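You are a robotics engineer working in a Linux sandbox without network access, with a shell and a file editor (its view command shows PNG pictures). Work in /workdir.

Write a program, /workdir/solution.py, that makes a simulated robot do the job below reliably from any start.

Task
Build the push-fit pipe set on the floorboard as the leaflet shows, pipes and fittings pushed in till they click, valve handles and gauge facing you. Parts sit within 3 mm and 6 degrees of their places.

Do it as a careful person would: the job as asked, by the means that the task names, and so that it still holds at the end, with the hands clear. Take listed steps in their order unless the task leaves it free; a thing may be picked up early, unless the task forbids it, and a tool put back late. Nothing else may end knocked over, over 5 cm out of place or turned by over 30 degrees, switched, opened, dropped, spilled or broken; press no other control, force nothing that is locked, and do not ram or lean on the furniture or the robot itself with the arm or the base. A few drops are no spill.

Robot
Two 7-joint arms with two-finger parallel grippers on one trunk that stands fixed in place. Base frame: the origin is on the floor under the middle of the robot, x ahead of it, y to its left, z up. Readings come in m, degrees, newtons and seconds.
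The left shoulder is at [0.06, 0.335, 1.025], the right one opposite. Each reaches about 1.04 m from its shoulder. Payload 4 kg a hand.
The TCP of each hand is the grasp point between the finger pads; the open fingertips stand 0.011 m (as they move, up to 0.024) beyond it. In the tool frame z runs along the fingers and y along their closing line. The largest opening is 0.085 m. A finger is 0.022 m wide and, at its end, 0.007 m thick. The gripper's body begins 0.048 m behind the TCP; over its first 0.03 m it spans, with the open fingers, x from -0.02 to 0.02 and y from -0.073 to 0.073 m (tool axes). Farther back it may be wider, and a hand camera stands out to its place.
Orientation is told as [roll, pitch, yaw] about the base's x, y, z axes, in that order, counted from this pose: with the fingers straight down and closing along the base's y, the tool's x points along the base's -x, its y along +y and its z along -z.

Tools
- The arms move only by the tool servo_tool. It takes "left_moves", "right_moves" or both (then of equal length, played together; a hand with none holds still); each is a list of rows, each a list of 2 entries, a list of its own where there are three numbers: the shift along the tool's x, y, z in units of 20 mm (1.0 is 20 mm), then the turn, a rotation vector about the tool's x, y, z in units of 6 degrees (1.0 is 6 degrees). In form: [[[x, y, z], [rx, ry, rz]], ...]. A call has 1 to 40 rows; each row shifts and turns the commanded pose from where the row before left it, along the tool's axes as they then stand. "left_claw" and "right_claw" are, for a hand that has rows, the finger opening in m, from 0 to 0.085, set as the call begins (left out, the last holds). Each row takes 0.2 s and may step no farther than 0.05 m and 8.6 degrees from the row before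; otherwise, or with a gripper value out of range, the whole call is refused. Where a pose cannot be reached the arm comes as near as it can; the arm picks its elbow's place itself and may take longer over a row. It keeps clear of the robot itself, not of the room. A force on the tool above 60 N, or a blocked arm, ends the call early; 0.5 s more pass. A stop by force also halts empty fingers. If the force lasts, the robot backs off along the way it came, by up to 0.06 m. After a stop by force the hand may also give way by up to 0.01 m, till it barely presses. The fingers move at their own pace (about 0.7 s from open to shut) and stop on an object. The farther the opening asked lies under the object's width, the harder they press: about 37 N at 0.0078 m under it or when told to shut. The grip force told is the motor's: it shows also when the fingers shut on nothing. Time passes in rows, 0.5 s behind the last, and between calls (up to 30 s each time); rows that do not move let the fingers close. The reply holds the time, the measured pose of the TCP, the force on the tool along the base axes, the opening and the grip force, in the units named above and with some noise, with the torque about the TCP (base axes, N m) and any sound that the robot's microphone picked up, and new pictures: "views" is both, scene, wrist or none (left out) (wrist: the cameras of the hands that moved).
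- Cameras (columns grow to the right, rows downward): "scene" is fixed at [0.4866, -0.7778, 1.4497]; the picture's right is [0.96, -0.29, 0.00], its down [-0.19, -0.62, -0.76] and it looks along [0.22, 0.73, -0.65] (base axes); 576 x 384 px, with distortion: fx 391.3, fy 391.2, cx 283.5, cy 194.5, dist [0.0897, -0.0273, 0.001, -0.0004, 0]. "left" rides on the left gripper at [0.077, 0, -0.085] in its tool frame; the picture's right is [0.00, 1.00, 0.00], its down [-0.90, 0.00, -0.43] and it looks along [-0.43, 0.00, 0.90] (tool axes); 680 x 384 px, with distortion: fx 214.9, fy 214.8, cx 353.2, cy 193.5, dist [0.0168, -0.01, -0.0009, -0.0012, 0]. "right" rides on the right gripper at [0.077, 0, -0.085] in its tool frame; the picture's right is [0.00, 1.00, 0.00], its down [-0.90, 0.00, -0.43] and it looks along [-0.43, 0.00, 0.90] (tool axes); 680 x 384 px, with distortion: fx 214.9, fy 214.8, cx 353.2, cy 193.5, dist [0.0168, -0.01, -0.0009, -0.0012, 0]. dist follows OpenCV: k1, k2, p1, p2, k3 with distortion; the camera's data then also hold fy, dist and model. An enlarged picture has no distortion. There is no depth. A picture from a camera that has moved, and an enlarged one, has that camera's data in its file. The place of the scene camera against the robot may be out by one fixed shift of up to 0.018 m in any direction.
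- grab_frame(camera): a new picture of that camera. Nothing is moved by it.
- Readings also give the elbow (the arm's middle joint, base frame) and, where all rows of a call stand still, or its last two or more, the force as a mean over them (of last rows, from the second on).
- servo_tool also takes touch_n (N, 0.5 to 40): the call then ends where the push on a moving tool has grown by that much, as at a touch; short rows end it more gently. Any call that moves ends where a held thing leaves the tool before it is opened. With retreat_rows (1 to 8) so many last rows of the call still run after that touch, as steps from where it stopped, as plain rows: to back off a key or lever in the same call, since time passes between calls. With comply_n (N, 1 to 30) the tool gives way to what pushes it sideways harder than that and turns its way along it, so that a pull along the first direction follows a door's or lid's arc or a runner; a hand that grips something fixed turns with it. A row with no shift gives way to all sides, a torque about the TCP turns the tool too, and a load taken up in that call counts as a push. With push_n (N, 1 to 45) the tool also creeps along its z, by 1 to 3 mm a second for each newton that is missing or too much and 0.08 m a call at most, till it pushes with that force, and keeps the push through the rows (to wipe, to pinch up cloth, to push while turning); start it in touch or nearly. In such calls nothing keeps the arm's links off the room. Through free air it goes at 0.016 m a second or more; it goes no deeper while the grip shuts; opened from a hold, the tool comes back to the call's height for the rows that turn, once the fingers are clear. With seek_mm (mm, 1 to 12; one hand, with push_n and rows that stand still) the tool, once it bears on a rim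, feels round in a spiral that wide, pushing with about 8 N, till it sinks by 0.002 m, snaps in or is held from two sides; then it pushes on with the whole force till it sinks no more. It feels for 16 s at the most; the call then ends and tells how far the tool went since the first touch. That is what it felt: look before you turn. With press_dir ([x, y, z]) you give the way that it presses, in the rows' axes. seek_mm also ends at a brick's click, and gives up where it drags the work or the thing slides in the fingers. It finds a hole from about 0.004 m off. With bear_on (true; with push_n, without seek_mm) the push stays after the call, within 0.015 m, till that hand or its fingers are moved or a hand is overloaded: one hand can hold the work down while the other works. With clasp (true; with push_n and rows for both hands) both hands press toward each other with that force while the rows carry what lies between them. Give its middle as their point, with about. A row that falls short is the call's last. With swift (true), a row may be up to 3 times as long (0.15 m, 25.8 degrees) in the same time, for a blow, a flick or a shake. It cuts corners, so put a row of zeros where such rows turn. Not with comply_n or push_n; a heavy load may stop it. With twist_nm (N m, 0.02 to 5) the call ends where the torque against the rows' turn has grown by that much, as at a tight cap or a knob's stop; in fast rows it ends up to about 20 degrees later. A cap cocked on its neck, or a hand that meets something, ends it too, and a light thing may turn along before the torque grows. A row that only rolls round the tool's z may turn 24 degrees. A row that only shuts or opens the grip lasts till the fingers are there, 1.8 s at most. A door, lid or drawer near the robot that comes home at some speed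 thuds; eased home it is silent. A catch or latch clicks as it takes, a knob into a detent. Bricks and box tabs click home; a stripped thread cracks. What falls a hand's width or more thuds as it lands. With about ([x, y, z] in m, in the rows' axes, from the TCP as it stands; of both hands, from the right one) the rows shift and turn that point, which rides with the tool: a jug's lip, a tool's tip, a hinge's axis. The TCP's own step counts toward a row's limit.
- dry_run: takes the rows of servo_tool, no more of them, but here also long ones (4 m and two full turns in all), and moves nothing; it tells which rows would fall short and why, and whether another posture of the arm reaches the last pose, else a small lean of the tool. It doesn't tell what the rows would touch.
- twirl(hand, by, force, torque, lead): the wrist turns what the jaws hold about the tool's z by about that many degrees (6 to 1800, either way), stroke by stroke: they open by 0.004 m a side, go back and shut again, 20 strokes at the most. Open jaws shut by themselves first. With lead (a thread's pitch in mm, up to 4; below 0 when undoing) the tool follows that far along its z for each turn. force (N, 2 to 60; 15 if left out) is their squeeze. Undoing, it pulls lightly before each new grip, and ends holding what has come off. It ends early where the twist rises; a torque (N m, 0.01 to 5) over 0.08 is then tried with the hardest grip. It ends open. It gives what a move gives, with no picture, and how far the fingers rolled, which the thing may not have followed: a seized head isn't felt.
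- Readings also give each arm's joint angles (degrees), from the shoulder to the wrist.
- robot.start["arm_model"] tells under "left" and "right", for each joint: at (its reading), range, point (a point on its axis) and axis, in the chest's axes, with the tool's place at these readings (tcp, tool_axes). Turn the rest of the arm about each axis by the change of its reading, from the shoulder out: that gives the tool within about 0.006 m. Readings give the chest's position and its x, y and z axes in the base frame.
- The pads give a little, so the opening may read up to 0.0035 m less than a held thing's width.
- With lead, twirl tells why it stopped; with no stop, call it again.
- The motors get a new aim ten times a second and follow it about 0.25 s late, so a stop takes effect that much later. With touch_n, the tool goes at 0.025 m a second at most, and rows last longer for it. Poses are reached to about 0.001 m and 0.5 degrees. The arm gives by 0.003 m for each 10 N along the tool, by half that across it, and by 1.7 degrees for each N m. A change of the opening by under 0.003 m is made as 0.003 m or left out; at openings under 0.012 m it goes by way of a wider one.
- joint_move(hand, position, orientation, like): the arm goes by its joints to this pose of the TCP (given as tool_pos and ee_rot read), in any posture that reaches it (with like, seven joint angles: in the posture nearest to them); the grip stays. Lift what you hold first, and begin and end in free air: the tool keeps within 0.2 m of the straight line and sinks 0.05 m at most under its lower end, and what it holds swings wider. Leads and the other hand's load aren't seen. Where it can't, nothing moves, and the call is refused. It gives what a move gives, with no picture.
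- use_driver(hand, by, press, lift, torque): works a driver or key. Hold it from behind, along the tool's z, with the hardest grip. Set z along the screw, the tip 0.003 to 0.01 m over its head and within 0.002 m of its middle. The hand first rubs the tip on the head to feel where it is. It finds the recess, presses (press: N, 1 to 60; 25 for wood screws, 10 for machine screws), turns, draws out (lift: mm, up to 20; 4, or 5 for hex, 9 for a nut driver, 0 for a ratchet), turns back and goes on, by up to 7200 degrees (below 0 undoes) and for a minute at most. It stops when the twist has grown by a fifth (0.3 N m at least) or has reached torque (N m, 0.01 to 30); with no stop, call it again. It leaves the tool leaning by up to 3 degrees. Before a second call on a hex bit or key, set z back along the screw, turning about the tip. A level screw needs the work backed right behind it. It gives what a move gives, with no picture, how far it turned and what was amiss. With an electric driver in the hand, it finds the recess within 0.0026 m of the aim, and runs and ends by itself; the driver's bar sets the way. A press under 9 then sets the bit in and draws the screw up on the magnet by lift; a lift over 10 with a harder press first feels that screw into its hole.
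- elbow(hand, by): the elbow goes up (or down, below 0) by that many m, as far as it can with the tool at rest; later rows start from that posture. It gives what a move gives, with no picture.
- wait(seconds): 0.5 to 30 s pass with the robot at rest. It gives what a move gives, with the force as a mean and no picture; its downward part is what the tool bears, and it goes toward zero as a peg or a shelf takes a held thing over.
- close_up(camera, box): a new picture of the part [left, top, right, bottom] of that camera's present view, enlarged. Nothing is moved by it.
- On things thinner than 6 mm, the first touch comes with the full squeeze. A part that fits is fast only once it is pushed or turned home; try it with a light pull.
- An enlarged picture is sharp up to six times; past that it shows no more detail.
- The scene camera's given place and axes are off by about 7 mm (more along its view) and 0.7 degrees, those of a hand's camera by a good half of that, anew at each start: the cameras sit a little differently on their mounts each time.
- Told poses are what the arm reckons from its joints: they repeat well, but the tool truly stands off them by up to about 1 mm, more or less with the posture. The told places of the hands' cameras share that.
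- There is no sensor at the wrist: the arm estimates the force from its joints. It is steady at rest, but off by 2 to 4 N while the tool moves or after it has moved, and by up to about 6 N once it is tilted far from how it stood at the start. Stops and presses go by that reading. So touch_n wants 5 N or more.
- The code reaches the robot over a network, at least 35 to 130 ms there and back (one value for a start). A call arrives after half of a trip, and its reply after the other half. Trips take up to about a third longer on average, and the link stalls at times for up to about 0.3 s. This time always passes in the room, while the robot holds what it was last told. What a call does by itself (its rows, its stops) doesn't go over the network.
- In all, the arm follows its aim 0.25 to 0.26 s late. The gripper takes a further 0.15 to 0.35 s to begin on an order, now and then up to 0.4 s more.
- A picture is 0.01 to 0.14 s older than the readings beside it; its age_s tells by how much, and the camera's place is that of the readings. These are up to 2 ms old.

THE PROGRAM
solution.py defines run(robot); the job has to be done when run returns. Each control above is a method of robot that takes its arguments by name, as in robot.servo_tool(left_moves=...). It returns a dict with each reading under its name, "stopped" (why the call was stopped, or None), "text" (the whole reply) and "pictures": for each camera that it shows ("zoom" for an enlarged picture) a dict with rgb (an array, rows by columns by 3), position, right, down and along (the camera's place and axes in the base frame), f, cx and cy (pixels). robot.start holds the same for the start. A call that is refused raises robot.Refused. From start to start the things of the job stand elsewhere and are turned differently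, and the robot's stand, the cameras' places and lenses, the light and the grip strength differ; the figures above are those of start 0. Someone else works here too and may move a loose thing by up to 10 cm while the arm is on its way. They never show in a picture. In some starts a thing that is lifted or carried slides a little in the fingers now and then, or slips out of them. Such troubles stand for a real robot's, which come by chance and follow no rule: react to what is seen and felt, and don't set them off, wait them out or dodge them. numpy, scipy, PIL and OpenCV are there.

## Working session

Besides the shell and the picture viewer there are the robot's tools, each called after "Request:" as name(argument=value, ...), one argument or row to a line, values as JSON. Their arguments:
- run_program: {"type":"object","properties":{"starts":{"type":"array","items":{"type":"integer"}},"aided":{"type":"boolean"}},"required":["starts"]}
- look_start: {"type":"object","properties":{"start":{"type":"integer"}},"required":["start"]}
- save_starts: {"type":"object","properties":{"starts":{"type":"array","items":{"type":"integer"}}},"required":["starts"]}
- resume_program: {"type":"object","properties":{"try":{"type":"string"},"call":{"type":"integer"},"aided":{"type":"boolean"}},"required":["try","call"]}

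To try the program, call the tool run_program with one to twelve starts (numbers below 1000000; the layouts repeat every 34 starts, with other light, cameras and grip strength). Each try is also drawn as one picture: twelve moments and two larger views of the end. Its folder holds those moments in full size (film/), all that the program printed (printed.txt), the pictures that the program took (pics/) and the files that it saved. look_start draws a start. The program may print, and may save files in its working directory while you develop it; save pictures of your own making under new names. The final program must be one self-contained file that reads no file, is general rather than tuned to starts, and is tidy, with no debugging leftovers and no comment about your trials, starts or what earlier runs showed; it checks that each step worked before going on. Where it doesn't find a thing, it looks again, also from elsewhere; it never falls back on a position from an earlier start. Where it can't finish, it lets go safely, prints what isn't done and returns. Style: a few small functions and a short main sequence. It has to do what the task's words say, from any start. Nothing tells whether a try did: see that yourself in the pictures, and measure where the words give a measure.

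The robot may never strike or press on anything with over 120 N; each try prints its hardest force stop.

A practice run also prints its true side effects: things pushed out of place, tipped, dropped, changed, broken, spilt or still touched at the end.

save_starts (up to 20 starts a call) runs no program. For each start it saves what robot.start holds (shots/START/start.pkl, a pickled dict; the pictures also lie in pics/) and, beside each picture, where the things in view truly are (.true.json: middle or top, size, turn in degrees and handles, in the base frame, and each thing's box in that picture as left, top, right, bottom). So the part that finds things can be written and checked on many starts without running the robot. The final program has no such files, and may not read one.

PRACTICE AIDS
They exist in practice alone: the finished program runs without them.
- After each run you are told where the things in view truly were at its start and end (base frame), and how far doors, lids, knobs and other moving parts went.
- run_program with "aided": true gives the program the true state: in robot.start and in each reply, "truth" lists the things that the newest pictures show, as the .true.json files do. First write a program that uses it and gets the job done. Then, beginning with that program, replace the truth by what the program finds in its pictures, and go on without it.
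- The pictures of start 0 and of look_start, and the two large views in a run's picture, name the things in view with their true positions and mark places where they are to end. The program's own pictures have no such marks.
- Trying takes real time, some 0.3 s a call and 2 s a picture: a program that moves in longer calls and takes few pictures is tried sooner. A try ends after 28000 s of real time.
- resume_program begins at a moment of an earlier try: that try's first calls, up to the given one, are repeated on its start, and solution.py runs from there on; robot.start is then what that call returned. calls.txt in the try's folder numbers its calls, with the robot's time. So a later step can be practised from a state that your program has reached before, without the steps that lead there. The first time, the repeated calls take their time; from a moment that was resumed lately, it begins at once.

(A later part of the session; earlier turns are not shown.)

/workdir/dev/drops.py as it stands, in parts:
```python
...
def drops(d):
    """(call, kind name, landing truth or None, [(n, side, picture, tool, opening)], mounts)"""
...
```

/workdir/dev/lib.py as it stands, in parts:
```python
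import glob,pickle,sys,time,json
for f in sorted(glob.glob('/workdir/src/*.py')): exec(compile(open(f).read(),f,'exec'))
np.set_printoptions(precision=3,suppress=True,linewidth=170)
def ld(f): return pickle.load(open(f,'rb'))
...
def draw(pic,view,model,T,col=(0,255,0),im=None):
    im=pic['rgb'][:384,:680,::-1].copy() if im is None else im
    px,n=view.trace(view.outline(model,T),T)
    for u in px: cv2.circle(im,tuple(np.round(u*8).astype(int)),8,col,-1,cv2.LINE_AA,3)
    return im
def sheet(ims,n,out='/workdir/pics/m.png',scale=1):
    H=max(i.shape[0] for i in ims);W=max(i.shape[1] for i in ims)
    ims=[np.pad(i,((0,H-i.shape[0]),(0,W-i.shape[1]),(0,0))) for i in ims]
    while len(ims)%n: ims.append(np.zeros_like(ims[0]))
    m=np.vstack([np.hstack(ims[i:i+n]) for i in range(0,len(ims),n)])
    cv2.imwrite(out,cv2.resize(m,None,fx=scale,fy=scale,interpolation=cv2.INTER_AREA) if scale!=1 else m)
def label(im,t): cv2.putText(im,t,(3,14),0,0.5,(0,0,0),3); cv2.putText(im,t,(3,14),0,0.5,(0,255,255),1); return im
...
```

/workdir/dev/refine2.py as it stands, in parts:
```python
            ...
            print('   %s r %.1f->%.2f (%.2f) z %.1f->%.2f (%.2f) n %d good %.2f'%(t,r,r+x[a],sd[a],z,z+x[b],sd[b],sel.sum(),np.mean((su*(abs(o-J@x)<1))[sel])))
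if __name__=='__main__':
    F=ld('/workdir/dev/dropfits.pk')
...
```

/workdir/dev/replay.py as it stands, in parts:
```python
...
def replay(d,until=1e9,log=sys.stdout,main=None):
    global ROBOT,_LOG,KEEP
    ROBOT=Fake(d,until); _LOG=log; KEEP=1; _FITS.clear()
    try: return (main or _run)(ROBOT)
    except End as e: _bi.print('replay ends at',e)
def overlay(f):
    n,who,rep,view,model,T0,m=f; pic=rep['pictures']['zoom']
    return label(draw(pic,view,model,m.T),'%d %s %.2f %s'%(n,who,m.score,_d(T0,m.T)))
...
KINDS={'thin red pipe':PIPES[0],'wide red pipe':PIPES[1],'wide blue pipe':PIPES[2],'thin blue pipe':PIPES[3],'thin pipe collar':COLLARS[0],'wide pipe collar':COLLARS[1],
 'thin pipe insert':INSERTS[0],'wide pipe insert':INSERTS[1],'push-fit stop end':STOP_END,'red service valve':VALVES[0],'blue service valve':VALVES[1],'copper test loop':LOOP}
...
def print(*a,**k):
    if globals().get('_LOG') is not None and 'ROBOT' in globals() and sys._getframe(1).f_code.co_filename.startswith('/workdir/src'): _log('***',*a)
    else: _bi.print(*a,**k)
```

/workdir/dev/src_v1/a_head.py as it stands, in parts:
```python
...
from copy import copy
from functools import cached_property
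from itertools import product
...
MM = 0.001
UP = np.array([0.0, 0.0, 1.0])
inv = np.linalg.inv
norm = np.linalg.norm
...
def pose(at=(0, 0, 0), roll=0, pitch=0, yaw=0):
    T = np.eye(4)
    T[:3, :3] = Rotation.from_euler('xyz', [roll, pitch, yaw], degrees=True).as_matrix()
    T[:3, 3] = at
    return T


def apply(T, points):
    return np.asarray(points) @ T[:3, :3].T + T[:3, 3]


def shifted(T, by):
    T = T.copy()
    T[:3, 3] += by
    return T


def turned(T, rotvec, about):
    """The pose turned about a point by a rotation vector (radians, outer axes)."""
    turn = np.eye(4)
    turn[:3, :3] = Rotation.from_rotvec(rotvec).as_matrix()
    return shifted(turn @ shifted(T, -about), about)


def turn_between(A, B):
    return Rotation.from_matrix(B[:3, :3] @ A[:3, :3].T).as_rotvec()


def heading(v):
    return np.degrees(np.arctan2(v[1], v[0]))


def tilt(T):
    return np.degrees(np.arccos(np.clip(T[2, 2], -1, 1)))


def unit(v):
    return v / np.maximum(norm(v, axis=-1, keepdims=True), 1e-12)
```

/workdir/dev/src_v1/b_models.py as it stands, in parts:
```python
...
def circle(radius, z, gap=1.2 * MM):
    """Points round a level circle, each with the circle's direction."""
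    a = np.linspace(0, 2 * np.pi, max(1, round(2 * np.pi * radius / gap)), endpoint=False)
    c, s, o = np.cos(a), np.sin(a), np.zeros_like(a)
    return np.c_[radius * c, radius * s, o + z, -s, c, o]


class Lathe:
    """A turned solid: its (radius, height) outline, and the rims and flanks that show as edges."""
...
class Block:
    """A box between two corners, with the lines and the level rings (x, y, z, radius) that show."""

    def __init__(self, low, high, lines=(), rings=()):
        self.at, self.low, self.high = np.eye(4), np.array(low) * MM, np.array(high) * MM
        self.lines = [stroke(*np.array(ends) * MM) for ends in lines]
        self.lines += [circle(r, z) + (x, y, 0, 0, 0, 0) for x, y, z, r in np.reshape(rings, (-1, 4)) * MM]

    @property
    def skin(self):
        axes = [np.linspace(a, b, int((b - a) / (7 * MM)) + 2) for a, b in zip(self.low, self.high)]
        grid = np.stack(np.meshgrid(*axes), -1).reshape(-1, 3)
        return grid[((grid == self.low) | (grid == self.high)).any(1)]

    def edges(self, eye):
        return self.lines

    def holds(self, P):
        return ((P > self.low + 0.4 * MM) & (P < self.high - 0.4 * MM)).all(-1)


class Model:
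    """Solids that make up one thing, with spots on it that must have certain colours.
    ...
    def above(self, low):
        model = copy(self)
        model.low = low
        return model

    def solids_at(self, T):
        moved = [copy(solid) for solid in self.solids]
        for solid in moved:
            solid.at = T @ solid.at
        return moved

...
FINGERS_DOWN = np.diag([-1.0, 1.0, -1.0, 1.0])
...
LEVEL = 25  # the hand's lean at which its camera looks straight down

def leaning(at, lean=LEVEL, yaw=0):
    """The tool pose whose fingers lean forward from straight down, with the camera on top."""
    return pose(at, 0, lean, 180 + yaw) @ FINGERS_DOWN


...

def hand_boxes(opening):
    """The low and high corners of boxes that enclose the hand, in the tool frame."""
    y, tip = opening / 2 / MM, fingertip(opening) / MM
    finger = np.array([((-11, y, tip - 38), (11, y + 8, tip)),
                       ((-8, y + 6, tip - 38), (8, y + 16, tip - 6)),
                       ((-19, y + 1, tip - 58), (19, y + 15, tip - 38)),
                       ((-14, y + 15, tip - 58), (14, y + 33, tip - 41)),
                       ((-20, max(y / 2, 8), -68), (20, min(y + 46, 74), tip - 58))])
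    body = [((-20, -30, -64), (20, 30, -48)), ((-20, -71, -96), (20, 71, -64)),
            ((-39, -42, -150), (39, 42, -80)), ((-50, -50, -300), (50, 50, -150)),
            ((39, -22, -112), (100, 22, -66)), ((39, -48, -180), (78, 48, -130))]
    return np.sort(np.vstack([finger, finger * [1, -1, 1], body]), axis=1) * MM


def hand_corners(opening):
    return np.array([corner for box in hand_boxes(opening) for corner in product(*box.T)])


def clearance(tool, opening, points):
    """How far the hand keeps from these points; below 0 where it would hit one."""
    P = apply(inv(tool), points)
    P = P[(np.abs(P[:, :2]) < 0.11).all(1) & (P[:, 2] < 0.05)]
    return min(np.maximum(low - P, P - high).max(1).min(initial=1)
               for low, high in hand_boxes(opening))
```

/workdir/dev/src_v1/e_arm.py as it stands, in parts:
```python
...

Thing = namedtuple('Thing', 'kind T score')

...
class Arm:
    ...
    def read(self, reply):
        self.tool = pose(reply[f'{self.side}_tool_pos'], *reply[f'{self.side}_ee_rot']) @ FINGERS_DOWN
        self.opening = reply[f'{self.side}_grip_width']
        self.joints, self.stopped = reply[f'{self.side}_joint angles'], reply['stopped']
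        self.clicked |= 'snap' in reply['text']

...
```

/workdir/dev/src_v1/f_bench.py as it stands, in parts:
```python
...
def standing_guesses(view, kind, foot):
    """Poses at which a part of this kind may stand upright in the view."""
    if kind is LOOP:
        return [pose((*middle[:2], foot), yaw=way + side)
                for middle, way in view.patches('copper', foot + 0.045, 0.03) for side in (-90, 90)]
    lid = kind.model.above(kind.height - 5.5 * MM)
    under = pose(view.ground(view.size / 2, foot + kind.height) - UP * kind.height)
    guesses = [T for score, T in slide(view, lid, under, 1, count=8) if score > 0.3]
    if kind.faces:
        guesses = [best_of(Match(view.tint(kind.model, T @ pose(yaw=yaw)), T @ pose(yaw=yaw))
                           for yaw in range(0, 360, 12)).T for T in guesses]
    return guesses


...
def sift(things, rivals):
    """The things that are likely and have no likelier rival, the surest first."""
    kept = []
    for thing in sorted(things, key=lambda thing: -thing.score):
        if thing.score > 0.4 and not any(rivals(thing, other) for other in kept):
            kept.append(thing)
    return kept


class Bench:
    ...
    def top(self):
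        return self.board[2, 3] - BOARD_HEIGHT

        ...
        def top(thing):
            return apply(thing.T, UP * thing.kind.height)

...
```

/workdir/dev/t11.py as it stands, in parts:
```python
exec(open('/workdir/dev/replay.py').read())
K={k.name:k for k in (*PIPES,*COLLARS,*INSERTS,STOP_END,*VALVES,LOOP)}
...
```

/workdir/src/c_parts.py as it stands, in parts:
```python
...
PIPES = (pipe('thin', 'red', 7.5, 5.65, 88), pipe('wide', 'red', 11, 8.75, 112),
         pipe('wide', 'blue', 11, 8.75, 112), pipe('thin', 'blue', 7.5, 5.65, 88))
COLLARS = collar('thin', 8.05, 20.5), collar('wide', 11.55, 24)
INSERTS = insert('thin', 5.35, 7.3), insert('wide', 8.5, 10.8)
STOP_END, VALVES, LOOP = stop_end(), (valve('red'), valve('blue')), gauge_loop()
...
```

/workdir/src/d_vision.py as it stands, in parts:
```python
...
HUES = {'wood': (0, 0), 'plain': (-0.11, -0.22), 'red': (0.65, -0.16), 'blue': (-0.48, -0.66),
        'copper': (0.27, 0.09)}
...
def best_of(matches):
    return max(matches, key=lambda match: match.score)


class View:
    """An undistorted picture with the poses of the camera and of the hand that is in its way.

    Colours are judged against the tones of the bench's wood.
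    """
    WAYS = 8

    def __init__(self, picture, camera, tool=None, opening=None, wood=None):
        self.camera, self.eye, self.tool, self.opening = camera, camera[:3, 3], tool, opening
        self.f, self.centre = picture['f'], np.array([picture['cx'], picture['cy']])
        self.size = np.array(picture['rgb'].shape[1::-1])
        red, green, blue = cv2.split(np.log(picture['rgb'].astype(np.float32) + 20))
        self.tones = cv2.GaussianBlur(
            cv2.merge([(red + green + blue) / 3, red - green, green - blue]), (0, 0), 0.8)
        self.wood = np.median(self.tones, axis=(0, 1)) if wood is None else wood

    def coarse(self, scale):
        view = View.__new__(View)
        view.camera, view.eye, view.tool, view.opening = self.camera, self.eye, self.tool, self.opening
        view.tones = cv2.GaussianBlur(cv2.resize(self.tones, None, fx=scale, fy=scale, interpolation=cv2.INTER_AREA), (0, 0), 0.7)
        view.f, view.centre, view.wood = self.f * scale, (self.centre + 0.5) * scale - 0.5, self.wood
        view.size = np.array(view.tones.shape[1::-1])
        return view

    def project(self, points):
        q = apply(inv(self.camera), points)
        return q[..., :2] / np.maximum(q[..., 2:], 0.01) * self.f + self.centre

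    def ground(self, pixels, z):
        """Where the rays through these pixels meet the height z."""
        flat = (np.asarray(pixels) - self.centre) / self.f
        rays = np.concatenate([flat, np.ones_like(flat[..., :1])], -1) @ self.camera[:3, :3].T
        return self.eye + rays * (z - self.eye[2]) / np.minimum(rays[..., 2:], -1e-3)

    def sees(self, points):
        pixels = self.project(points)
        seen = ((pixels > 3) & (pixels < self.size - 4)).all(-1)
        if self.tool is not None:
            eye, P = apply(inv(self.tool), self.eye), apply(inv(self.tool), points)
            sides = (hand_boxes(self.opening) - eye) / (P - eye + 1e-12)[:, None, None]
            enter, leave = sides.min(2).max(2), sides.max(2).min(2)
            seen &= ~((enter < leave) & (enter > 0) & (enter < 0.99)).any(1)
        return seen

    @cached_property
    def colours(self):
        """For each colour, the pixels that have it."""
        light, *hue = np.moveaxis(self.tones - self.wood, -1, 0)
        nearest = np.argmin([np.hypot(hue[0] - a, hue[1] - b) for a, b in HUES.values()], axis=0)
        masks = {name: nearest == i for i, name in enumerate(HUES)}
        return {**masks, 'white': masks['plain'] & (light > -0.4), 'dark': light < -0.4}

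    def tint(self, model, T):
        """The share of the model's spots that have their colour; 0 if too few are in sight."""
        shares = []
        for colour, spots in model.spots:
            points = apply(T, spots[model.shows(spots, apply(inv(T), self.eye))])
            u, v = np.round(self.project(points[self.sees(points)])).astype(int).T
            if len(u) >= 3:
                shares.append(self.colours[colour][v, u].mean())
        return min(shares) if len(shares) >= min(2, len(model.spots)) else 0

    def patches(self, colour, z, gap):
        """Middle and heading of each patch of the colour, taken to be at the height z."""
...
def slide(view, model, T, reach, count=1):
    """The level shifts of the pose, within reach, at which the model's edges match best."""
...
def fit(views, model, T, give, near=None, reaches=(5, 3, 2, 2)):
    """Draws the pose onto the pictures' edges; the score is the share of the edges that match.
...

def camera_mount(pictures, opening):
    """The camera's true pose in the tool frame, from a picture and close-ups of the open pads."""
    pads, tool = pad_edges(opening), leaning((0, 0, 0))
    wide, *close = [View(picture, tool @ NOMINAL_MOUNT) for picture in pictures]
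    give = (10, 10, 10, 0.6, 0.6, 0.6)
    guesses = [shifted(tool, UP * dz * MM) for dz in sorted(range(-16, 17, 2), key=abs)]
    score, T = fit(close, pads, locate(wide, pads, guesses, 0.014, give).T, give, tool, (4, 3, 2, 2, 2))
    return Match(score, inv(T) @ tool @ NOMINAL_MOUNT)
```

```bash
cd /workdir && sed -i "s#glob.glob('/workdir/src/\*.py')#glob.glob(__import__('os').environ.get('SRC','/workdir/src')+'/*.py')#" dev/lib.py && cat > dev/mk_fits.py <<'E'
exec(open('/workdir/dev/replay.py').read())
import io
from multiprocessing import Pool
def one(d):
    cv2.setNumThreads(1)
    replay(d,452,log=io.StringIO()); out=[]
    allk=(*PIPES,*COLLARS,*INSERTS,STOP_END,*VALVES,LOOP)
    for n,who,rep,view,model,T0,m in _FITS:
        if who in('inspect','fetch','verify'):
            k=next(k for k in allk if k.model.solids is model.solids)
            ts=[t for t in rep.get('truth',[]) if KINDS.get(t['name']) is k]
            t=min(ts,key=lambda t:norm(np.array(t['centre'])-apply(m.T,k.height/2*UP)),default=None)
            pic=rep['pictures']['zoom']; pic={**pic,'rgb':cv2.imencode('.png',pic['rgb'])[1]}
            out.append(dict(d=d,n=n,who=who,name=k.name,look=(pic,view.camera,view.tool,view.opening,view.wood),T0=T0,T=m.T,score=m.score,truth=t))
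    return out
if __name__=='__main__':
    with Pool(2) as p: R=p.map(one,sys.argv[2:],1)
    pickle.dump(sum(R,[]),open(sys.argv[1],'wb')); print(sum(map(len,R)))
E
SRC=/workdir/dev/src_v1 OMP_NUM_THREADS=1 timeout 570 python3 dev/mk_fits.py dev/fits021.pk 021_start{0,1,2,3,5,6,8,9,10,16} 2>&1 | tail -3
```

```text
the gauge loop slipped out of the fingers
replay ends at 453 close_up
519
```

```bash
cd /workdir && python3 - <<'E'
def edit(p, pairs):
    s=open(p).read()
    for a,b in pairs:
        assert s.count(a)==1,(p,a,s.count(a))
        s=s.replace(a,b)
    open(p,'w').write(s)
edit('src/a_head.py',[('''def heading(v):''','''def angle_between(A, B):
    return np.degrees(norm(turn_between(A, B)))


def heading(v):''')])
edit('src/b_models.py',[('''def leaning(at, lean=LEVEL, yaw=0):
    """The tool pose whose fingers lean forward from straight down, with the camera on top."""
    return pose(at, 0, lean, 180 + yaw) @ FINGERS_DOWN
''','''def leaning(at, lean=LEVEL, yaw=0, roll=0):
    """The tool pose whose fingers lean forward from straight down, with the camera on top."""
    return pose(at, roll=roll, yaw=180 + yaw) @ pose(pitch=lean) @ FINGERS_DOWN


def stance(tool):
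    """The lean, yaw and roll of a tool pose."""
    R = (pose(yaw=180) @ tool @ FINGERS_DOWN)[:3, :3]
    return Rotation.from_matrix(R).as_euler('ZXY', degrees=True)[[2, 0, 1]]


def way(A, B, step):
    """The tool poses on the straight way from one to another, both ends included."""
    a, b = (np.r_[T[:3, 3], stance(T)] for T in (A, B))
    n = max(1, norm(b[:3] - a[:3]) / step, norm(b[3:] - a[3:]) / 7)
    return [leaning(p[:3], *p[3:]) for p in np.linspace(a, b, int(np.ceil(n)) + 1)]
'''),('''def hand_corners(opening):
    return np.array([corner for box in hand_boxes(opening) for corner in product(*box.T)])
''','''def hand_points(opening):
    """The corners and the middles of the hand's boxes, of their edges and of their faces."""
    shares = np.array(list(product((0, 0.5, 1), repeat=3)))
    return np.vstack([low + shares * (high - low) for low, high in hand_boxes(opening)])
'''),('''def hand_boxes(opening):''','''@lru_cache(64)
def hand_boxes(opening):'''),('''def hand_points(opening):''','''@lru_cache(64)
def hand_points(opening):'''),
('''    @cached_property
    def skin(self):
        return np.vstack([apply(solid.at, solid.skin) for solid in self.solids])
''','''    @cached_property
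    def skin(self):
        return np.vstack([apply(solid.at, solid.skin) for solid in self.solids])
'''),
('''    @property
    def skin(self):
        axes''','''    @cached_property
    def skin(self):
        axes'''),
('''for low, high in hand_boxes(opening))
''','''for low, high in hand_boxes(opening))

''')])
edit('src/a_head.py',[('import cached_property','import cached_property, lru_cache')])
E
cat > src/c_parts.py <<'E'
# ---------------------------------------------------------------- the parts and the leaflet

def ring(radius, z):
    return circle(radius, z, radius / 2)[:, :3]


class Kind:
    """A kind of part, with its measures in mm.

    The pads close on its width and reach down to one of the heights grips. In a rack, its foot
    is raised over the bench and sunk under the rack's top. It is let go with drop left to fall.
    Between the pads it may turn about its three axes by some play, in degrees.
    """

    def __init__(self, name, solids, spots, width, height, grips, raised=0, sunk=0, drop=0,
                 clicks=True, faces=False, play=(0.5, 2, 0.05)):
        self.name, self.clicks, self.faces, self.play = name, clicks, faces, play
        self.model = Model(solids, spots, pivot=(0, 0, (grips[0] + height) / 2))
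        self.colour = spots[0][0].replace('white', 'plain')
        self.grips, self.middle = np.array(grips) * MM, UP * height / 2 * MM
        self.width, self.height, self.raised, self.sunk, self.drop, self.size = (
            np.array([width, height, raised, sunk, drop, max(width, height)]) * MM)


def pipe(size, colour, r, bore, length):
    body = Lathe([(bore, 0), (r, 0), (r, length), (bore, length)],
                 [(r, length - 0.5), (bore, length - 0.8), (r, 35.6), (r, 33.9), (r, 2.8),
                  (r - 1, 0)],
                 [(r, 3, length - 1)])
    spots = [(colour, np.r_[ring(r - 1, length), ring(r, length - 20), ring(r, 28)])]
    return Kind(f'{size} {colour} pipe', [body], spots, 2 * r, length, [length - 36], 6, 22)


def collar(size, hole, r):
    body = Lathe([(hole + 1.6, 0), (r, 0), (r, 8), (r - 2, 11), (hole, 11), (hole, 2)],
                 [(hole + 0.15, 11), (r - 2, 11), (r, 7.6), (r, 0), (hole, 2.4), (hole + 1.6, 0)],
                 [(r, 0, 8)])
    spots = [('plain', np.r_[ring(hole + 5, 11), ring(hole + 5, 0)])]
    return Kind(f'{size} collar', [body], spots, 2 * r, 11, [1.5], clicks=False)


def insert(size, stem, r):
    body = Lathe([(0, 0), (stem - 1.2, 0), (stem, 2), (stem, 26), (r, 26), (r, 27.2),
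                  (r - 0.7, 28.5), (0, 28.5)],
                 [(stem - 1.35, 28.5), (r, 27.2), (r, 26), (stem, 19.7), (stem, 17.8),
                  (stem - 1.2, 0)],
                 [(stem, 2, 26)])
    spots = [('white', np.r_[ring(stem + 0.3, 28.5), ring(stem, 13), ring(2, 0)])]
    return Kind(f'{size} insert', [body], spots, 2 * r, 28.5, [19.5], 8, 8, 7.5, clicks=False)


def stop_end():
    body = Lathe([(0, 20), (7.8, 20), (7.8, 3.1), (10, 0), (14, 0), (14, 20), (13.1, 20),
                  (13.1, 26), (9, 31), (0, 31)],
                 [(9, 31), (13.1, 26), (14, 20), (14, 4.2), (13.9, 1), (13.9, 0), (10, 0),
                  (7.8, 3.1)],
                 [(13.95, 1, 19), (13.1, 20, 26)])
    spots = [('white', np.r_[ring(5, 31), ring(11, 28.6), ring(14, 12), ring(12, 0)])]
    return Kind('stop end', [body], spots, 28, 31, [4, 13])


def valve(colour):
    body = Lathe([(0, 23), (11.6, 23), (11.6, 3.3), (14, 0), (17.5, 0), (17.5, 24), (15.6, 24),
                  (15.6, 50), (17.5, 50), (17.5, 72), (14, 72), (11.6, 68.3), (11.6, 49), (0, 49)],
                 [(17.4, 72), (14, 72), (11.6, 68.3), (17.5, 70), (17.5, 66.9), (17.3, 50),
                  (17.5, 24), (17.4, 4.1), (17.4, 1.1), (17.3, 0), (14, 0), (11.6, 3.3)],
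                 [(17.45, 1, 23), (15.6, 25, 49), (17.45, 51, 71)])
    handle = Lathe([(0, 21), (4.8, 21), (4.8, 51), (0, 51)], [(5, 50.6), (5, 21.4)],
                   [(5.2, 23, 49)], pose((-26.8 * MM, 0, 0)))
    spots = [('plain', np.r_[ring(15.7, 72), ring(17.5, 58), ring(17.5, 14), ring(15.7, 0)]),
             (colour, np.r_[ring(2, 51), ring(4.8, 44), ring(4.8, 28), ring(2, 21)] - [27, 0, 0])]
    return Kind(f'{colour} valve', [body, handle], spots, 35, 72, [44, 60],
                faces=True, play=(0.5, 2, 4))


def gauge_loop():
    dial = pose((11 * MM, 0, 89 * MM), pitch=-90)
    gauge = Lathe([(0, 0), (21.3, 0), (21.3, 22), (0, 22)], [(21.2, 0), (19.1, 22)],
                  [(21.3, 1, 21)], dial)
    bar = Lathe([(0, 0), (11, 0), (11, 33), (12, 33), (12, 59), (11, 59), (11, 92), (0, 92)],
                [(11.5, 33), (11.5, 59)], [(10.8, 10, 32), (12.1, 33, 59), (10.8, 60, 82)],
                pose((0, 46 * MM, 45 * MM), roll=90))
    legs = [Lathe([(0, 0), (11, 0), (11, 26), (12, 26), (12, 29), (11, 29), (11, 45), (0, 45)],
                  [(12, 29), (11, 1)], [(10.95, 1, 26)], pose((0, y * MM, 0))) for y in (-43, 43)]
    spots = [('copper', [(x, y, 45 + z) for y in (-32, -22, 22, 32)
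                         for x, z in ((-11, 0), (-7.8, 7.8), (0, 11), (7.8, 7.8), (11, 0))]),
             ('white', apply(dial, ring(11, 22) * MM) / MM),
             ('dark', apply(dial, ring(11, 0) * MM) / MM)]
    return Kind('gauge loop', [gauge, bar, *legs], spots, 43, 110, [68], 6, 14,
                faces=True, play=(3, 2, 1))


HOLES = (118, 43, -43, -118)
BOARD_HEIGHT = 58 * MM
BOARD = Model([Block((-48, -168, -58), (48, 168, -12)),
               Block((-40, -165, -58), (40, 165, 0),
                     [[(40 * s, -165, 0), (40 * s, 165, 0)] for s in (-1, 1)]
                     + [[(-40, 165 * s, 0), (40, 165 * s, 0)] for s in (-1, 1)],
                     [(0, y, 0, r) for y, r in zip(HOLES, (9.5, 13, 13, 9.5))]
                     + [(x, y, 1, 4) for x in (-27, 27) for y in (-154, 154)])])
LEAFLET_ROOM = Model([Block((180, -260, -58), (185, 210, 30)),
                      Block((210, -260, 30), (215, 210, 130)),
                      Block((240, -260, 130), (245, 210, 240))])

PIPES = (pipe('thin', 'red', 7.5, 5.65, 88), pipe('wide', 'red', 11, 8.75, 112),
         pipe('wide', 'blue', 11, 8.75, 112), pipe('thin', 'blue', 7.5, 5.65, 88))
COLLARS = collar('thin', 8.05, 20.5), collar('wide', 11.55, 24)
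INSERTS = insert('thin', 5.35, 7.3), insert('wide', 8.5, 10.8)
STOP_END, VALVES, LOOP = stop_end(), (valve('red'), valve('blue')), gauge_loop()

Step = namedtuple('Step', 'kind seat depth host')


def leaflet():
    """The steps in their order, all in the board's frame.

    Each has a part, its seat, how deep that lies under the mouth that it enters, and what shows
    of the parts that take it.
    """
    def step(kind, y, depth, hosts):
        mouth = max((host.seat[2, 3] + host.kind.height for host in hosts), default=0)
        solids = [solid for host in hosts for solid in host.kind.model.solids_at(host.seat)]
        shown = max(((host.seat[2, 3] + host.depth) / MM + 12 * (host.kind in PIPES)
                     for host in hosts), default=0)
        host = Model(solids, pivot=(0, y, mouth / MM), low=shown) if hosts else BOARD
        return Step(kind, pose((0, y * MM, mouth - depth * MM)), depth * MM, host)

    pipes = [step(kind, y, 34, []) for kind, y in zip(PIPES, HOLES)]
    sizes = list(zip((0, 1, 1, 0), HOLES, pipes))
    collars = [step(COLLARS[i], y, below.kind.height / MM - 34, [below]) for i, y, below in sizes]
    inserts = [step(INSERTS[i], y, 26, [below]) for i, y, below in sizes]
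    stop_ends = [step(STOP_END, HOLES[i], 19.5, [inserts[i]]) for i in (0, 3)]
    valves = [step(kind, HOLES[i], 23, [inserts[i]]) for i, kind in zip((1, 2), VALVES)]
    return pipes + collars + inserts + stop_ends + valves + [step(LOOP, 0, 21.5, valves)]
E
python3 - <<'E'
def edit(p, pairs):
    s=open(p).read()
    for a,b in pairs:
        assert s.count(a)==1,(p,a,s.count(a))
        s=s.replace(a,b)
    open(p,'w').write(s)
p='/workdir/src/d_vision.py'; s=open(p).read()
a=s.index('class View:'); b=s.index('    def project(self')
s=s[:a]+'''class View:
    """An undistorted picture with the pose of its camera.

    Screens are what stands in its way, each a pose and some boxes. Colours are judged against
    the tones of the bench's wood.
    """
    WAYS = 8

    def __init__(self, picture, camera, screens=(), wood=None):
        self.rgb, self.camera, self.screens = picture['rgb'], camera, screens
        self.f, self.centre = picture['f'], np.array([picture['cx'], picture['cy']])
        self.eye, self.size = camera[:3, 3], np.array(self.rgb.shape[1::-1])
        red, green, blue = cv2.split(np.log(self.rgb.astype(np.float32) + 20))
        self.tones = cv2.GaussianBlur(
            cv2.merge([(red + green + blue) / 3, red - green, green - blue]), (0, 0), 0.8)
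        self.wood = np.median(self.tones, axis=(0, 1)) if wood is None else wood

    def shrunk(self, scale):
        rgb = cv2.resize(self.rgb, None, fx=scale, fy=scale, interpolation=cv2.INTER_AREA)
        cx, cy = (self.centre + 0.5) * scale - 0.5
        picture = dict(rgb=rgb, f=self.f * scale, cx=cx, cy=cy)
        return View(picture, self.camera, self.screens, self.wood)

'''+s[b:]
open(p,'w').write(s)
edit(p,[('''        if self.tool is not None:
            eye, P = apply(inv(self.tool), self.eye), apply(inv(self.tool), points)
            sides = (hand_boxes(self.opening) - eye) / (P - eye + 1e-12)[:, None, None]
''','''        for T, boxes in self.screens:
            eye, P = apply(inv(T), self.eye), apply(inv(T), points)
            sides = (boxes - eye) / (P - eye + 1e-12)[:, None, None]
'''),('''    def tint(self''','''    def likeness(self, colour, shapes):
        """How like the colour each pixel is; 0 on the screens and on these shapes of points."""
        hue = np.float32(HUES[colour])
        like = np.maximum(1 - norm(self.tones[..., 1:] - self.wood[1:] - hue, axis=-1) / norm(hue), 0)
        corners = [apply(T, list(product(*box.T))) for T, boxes in self.screens[:1] for box in boxes[:10]]
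        for points in shapes + corners:
            cv2.fillConvexPoly(like, cv2.convexHull(self.project(points).astype(np.int32)), 0)
        return like

    def tint(self'''),
('''def camera_mount(''','''def wiggle(views, model, match, give, near=None):
    """The best fit from the match, also when turned a little about each axis that gives."""
    for axis, degrees in zip(np.eye(3), give[3:]):
        turns = [match.T[:3, :3] @ axis * np.radians(k * degrees) for k in (-2, -1, 1, 2)]
        starts = [turned(match.T, turn, apply(match.T, model.pivot)) for turn in turns]
        if degrees > 1:
            match = best_of([match] + [fit(views, model, T, give, near) for T in starts])
    return match


def camera_mount(''')])
E
cat > src/d_wfind.py <<'E'


# ---------------------------------------------------------------- finding parts

Thing = namedtuple('Thing', 'kind T score')


def middle_of(thing):
    return apply(thing.T, thing.kind.middle)


def skin_of(thing):
    return apply(thing.T, thing.kind.model.skin)


def at_rest(kind):
    """How a fit may move a part whose tilt is known."""
    return 3, 3, 1.5, 0.02, 0.02, kind.play[2]


def overlap(a, b):
    return norm((middle_of(a) - middle_of(b))[:2]) < 0.4 * (a.kind.width + b.kind.width)


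def sift(things, rivals):
    """The things that are likely and have no likelier rival, the surest first."""
    kept = []
    for thing in sorted(things, key=lambda thing: -thing.score):
        if thing.score > 0.4 and not any(rivals(thing, other) for other in kept):
            kept.append(thing)
    return kept


def facing(views, kind, T):
    """The pose, turned about its axis so that the part's colours are where they should be."""
    return max((T @ pose(yaw=yaw) for yaw in range(0, 360, 12)),
               key=lambda T: sum(view.tint(kind.model, T) for view in views))


def overturned(kind, T):
    return T @ pose(2 * kind.middle, roll=180)


def standing_guesses(view, kind, foot):
    """Poses at which a part of this kind may stand upright in the view."""
    if kind is LOOP:
        return [pose((*middle[:2], foot), yaw=along + side) for side in (-90, 90)
                for middle, along in view.patches('copper', foot + 0.045, 0.03)]
    lid = kind.model.above(kind.height - 5.5 * MM)
    under = pose(view.ground(view.size / 2, foot + kind.height) - UP * kind.height)
    guesses = [T for score, T in slide(view, lid, under, 1, count=8) if score > 0.3]
    return [facing([view], kind, T) for T in guesses] if kind.faces else guesses


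def blots(views, kind, known, grid):
    """Points of the grid, likeliest first, where the kind's colour shows on no known shape."""
    blur = np.sqrt(kind.width * kind.height) / norm(grid[1, 0, 0] - grid[0, 0, 0]) / 3
    total, count = 0, 0
    for view in views:
        pixels = view.project(grid)
        u, v = np.moveaxis(np.clip(np.round(pixels), 0, view.size - 1).astype(int), -1, 0)
        inside = ((pixels > 0) & (pixels < view.size)).all(-1)
        like = view.likeness(kind.colour, known)[v, u]
        blot = cv2.GaussianBlur(like, (0, 0), blur) - cv2.GaussianBlur(like, (0, 0), 3 * blur)
        total, count = total + blot * inside, count + inside
    strength, points = (total / np.maximum(count, 2)).ravel(), grid.reshape(-1, 3)
    while strength.max() > 0.04:
        best = strength.argmax()
        yield points[best], strength[best]
        strength[norm(points[:, :2] - points[best, :2], axis=1) < 0.01 + kind.size / 2] = 0


def attitudes(kind):
    """Turns that cover the ways in which a part may come to rest, the upright ones first."""
    pitches = (0, 30, -30, 60, -60, 85, -85, 105, -105) if kind is LOOP else (12, 30, 50, 70, 90)
    return [pose(), pose(pitch=180)] + [pose(pitch=pitch, yaw=yaw)
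                                        for pitch in pitches for yaw in range(0, 360, 12)]


def judged(views, kind, match):
    """The match as a thing, trusted less where it is mostly hidden or has the wrong colours."""
    tint = max(view.tint(kind.model, match.T) for view in views)
    shown = min(view.sees(apply(match.T, kind.model.skin)).mean() for view in views)
    return Thing(kind, match.T, match.score * min(1, tint / 0.7) * min(1, shown / 0.5))


def examine(views, kind, middle):
    """The likeliest pose, of any tilt, of a part that the views show near this point."""
    coarse = [view.shrunk(min(1, 60 / kind.size * norm(view.eye - middle) / view.f))
              for view in views]
    body = Model(kind.model.solids[:1]) if kind in VALVES else kind.model
    give = (10, 10, 10, 15, 15, 15 if kind.faces else 0.05)

    def refined(T):
        ray = unit(apply(T, kind.middle) - views[0].eye)
        T = max((shifted(T, ray * depth * MM) for depth in range(-30, 31, 5)),
                key=lambda T: slide(coarse[1], body, T, 0)[0].score)
        T = fit(coarse, body, T, give, reaches=(4, 3, 2)).T
        T = facing(views, kind, T) if kind in VALVES else T
        return judged(views, kind, fit(views, kind.model, T, give))

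    starts = [slide(coarse[0], body, shifted(R, middle - apply(R, kind.middle)), kind.size / 2)[0]
              for R in attitudes(kind)]
    starts[2:] = sorted(starts[2:], key=lambda start: -start.score)[:12]
    thing = best_of(refined(start.T) for start in starts)
    flips = [fit(views, kind.model, overturned(kind, thing.T) @ pose(UP * along * MM), give)
             for along in (-2, 0, 2)]
    return max([thing] + [judged(views, kind, flip) for flip in flips],
               key=lambda thing: thing.score + 0.03 * thing.T[2, 2])
E
cat > dev/t10.py <<'E'
exec(open('/workdir/dev/replay.py').read())
from multiprocessing import Pool
D=ld('/workdir/dev/drops.pk'); K={k.name:k for k in (*PIPES,*COLLARS,*INSERTS,STOP_END,*VALVES,LOOP)}
RACKS=np.array([((626,180,700),(714,285,754)),((757,207,700),(853,333,766)),((805,-393,700),(845,-267,758))])*MM
def mk(l,board): return View(l[0],l[1],[(l[2],hand_boxes(l[3])),(board,np.array([((-38,-163,-58),(38,163,-2))])*MM),(pose(),RACKS)],l[4])
def one(d):
    cv2.setNumThreads(1)
    k=K[d['name']]; vs=[mk(l,d['board']) for l in d['looks']]; t=d['truth']; t0=time.process_time()
    about=np.r_[t[0][:2]+np.random.RandomState(d['n']).uniform(-.01,.01,2),0.74]
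    v=[vs[1],vs[2]]
    grid=about+np.stack(np.meshgrid(*[np.arange(-0.045,0.046,0.003)]*2,np.arange(0.006,0.1,0.006),indexing='ij'),-1)
    bl=list(blots(v,k,[],grid))
    if not bl: return '%d %d %s no blot'%(d['s'],d['n'],k.name),np.zeros((260,260,3),np.uint8),pose()
    mid,st=min(bl[:3],key=lambda b:norm(b[0][:2]-t[0][:2]))
    b=examine(v,k,mid); c=apply(b.T,k.middle+([-0.007,0,0] if k in VALVES else 0))
    bad=b.score<0.6 or abs(tilt(b.T)-t[2])>4 or norm(c-t[0])>0.003
    txt='%s %d %d %-14s score %.2f tilt %3.0f true %3.0f err %s blot %s %.2f  %.1fs'%('BAD' if bad else 'ok',d['s'],d['n'],k.name,b.score,tilt(b.T),t[2],np.round((c-t[0])*1000),np.round((mid-t[0])*1000),st,time.process_time()-t0)
    im=label(draw(d['looks'][1][0],vs[1],k.model,b.T)[62:322,210:470].copy(),'%d %d %.2f'%(d['s'],d['n'],b.score))
    return txt,im,b.T
sel=[d for d in D if d['truth'] and (len(sys.argv)<2 or any(a in d['name'] for a in sys.argv[1].split(',')))]
if __name__=='__main__':
    with Pool(2) as p: R=p.map(one,sel)
    for r in R: print(r[0])
    sheet([r[1] for r in R],7); pickle.dump([(d,r[2]) for d,r in zip(sel,R)],open('/workdir/dev/dropfits.pk','wb'))
E
sed -i 's/hand_corners/hand_points/g' src/*.py
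OMP_NUM_THREADS=1 python3 dev/t10.py > /tmp/o.txt; grep -v '^ok' /tmp/o.txt; grep '^ok' /tmp/o.txt | awk '{print $(NF-1)}' | sort -n | head -8 | tr '\n' ' '; grep -c '^ok' /tmp/o.txt; grep pipe /tmp/o.txt
```

```text
BAD 34 49 thin red pipe  score 0.65 tilt  90 true  90 err [-3. -1.  1.] blot [-25.  -5.  16.] 0.17  1.9s
BAD 35 288 thin insert    score 0.88 tilt   7 true   0 err [0. 1. 1.] blot [1. 1. 8.] 0.33  1.3s
BAD 35 312 stop end       score 0.00 tilt   1 true   0 err [-0.  1.  0.] blot [ 0.  1. -3.] 0.13  2.1s
BAD 38 398 blue valve     score 0.82 tilt  90 true  90 err [-2.  9. -1.] blot [-4. -0. 26.] 0.30  5.4s
BAD 39 209 thin collar    score 0.35 tilt  90 true  90 err [-2. -0.  2.] blot [ 1.  3. -3.] 0.35  2.2s
0.08 0.15 0.16 0.19 0.20 0.21 0.23 0.23 51
BAD 34 49 thin red pipe  score 0.65 tilt  90 true  90 err [-3. -1.  1.] blot [-25.  -5.  16.] 0.17  1.9s
ok 34 72 wide red pipe  score 0.83 tilt   0 true   0 err [-1.  0. -0.] blot [-26.  -8.  34.] 0.08  2.3s
ok 34 93 wide blue pipe score 0.84 tilt  89 true  90 err [-0. -0. -1.] blot [ -1.  12. -27.] 0.25  2.1s
ok 34 116 thin blue pipe score 0.78 tilt   0 true   0 err [0. 0. 0.] blot [ 1. 42.  4.] 0.30  1.6s
```

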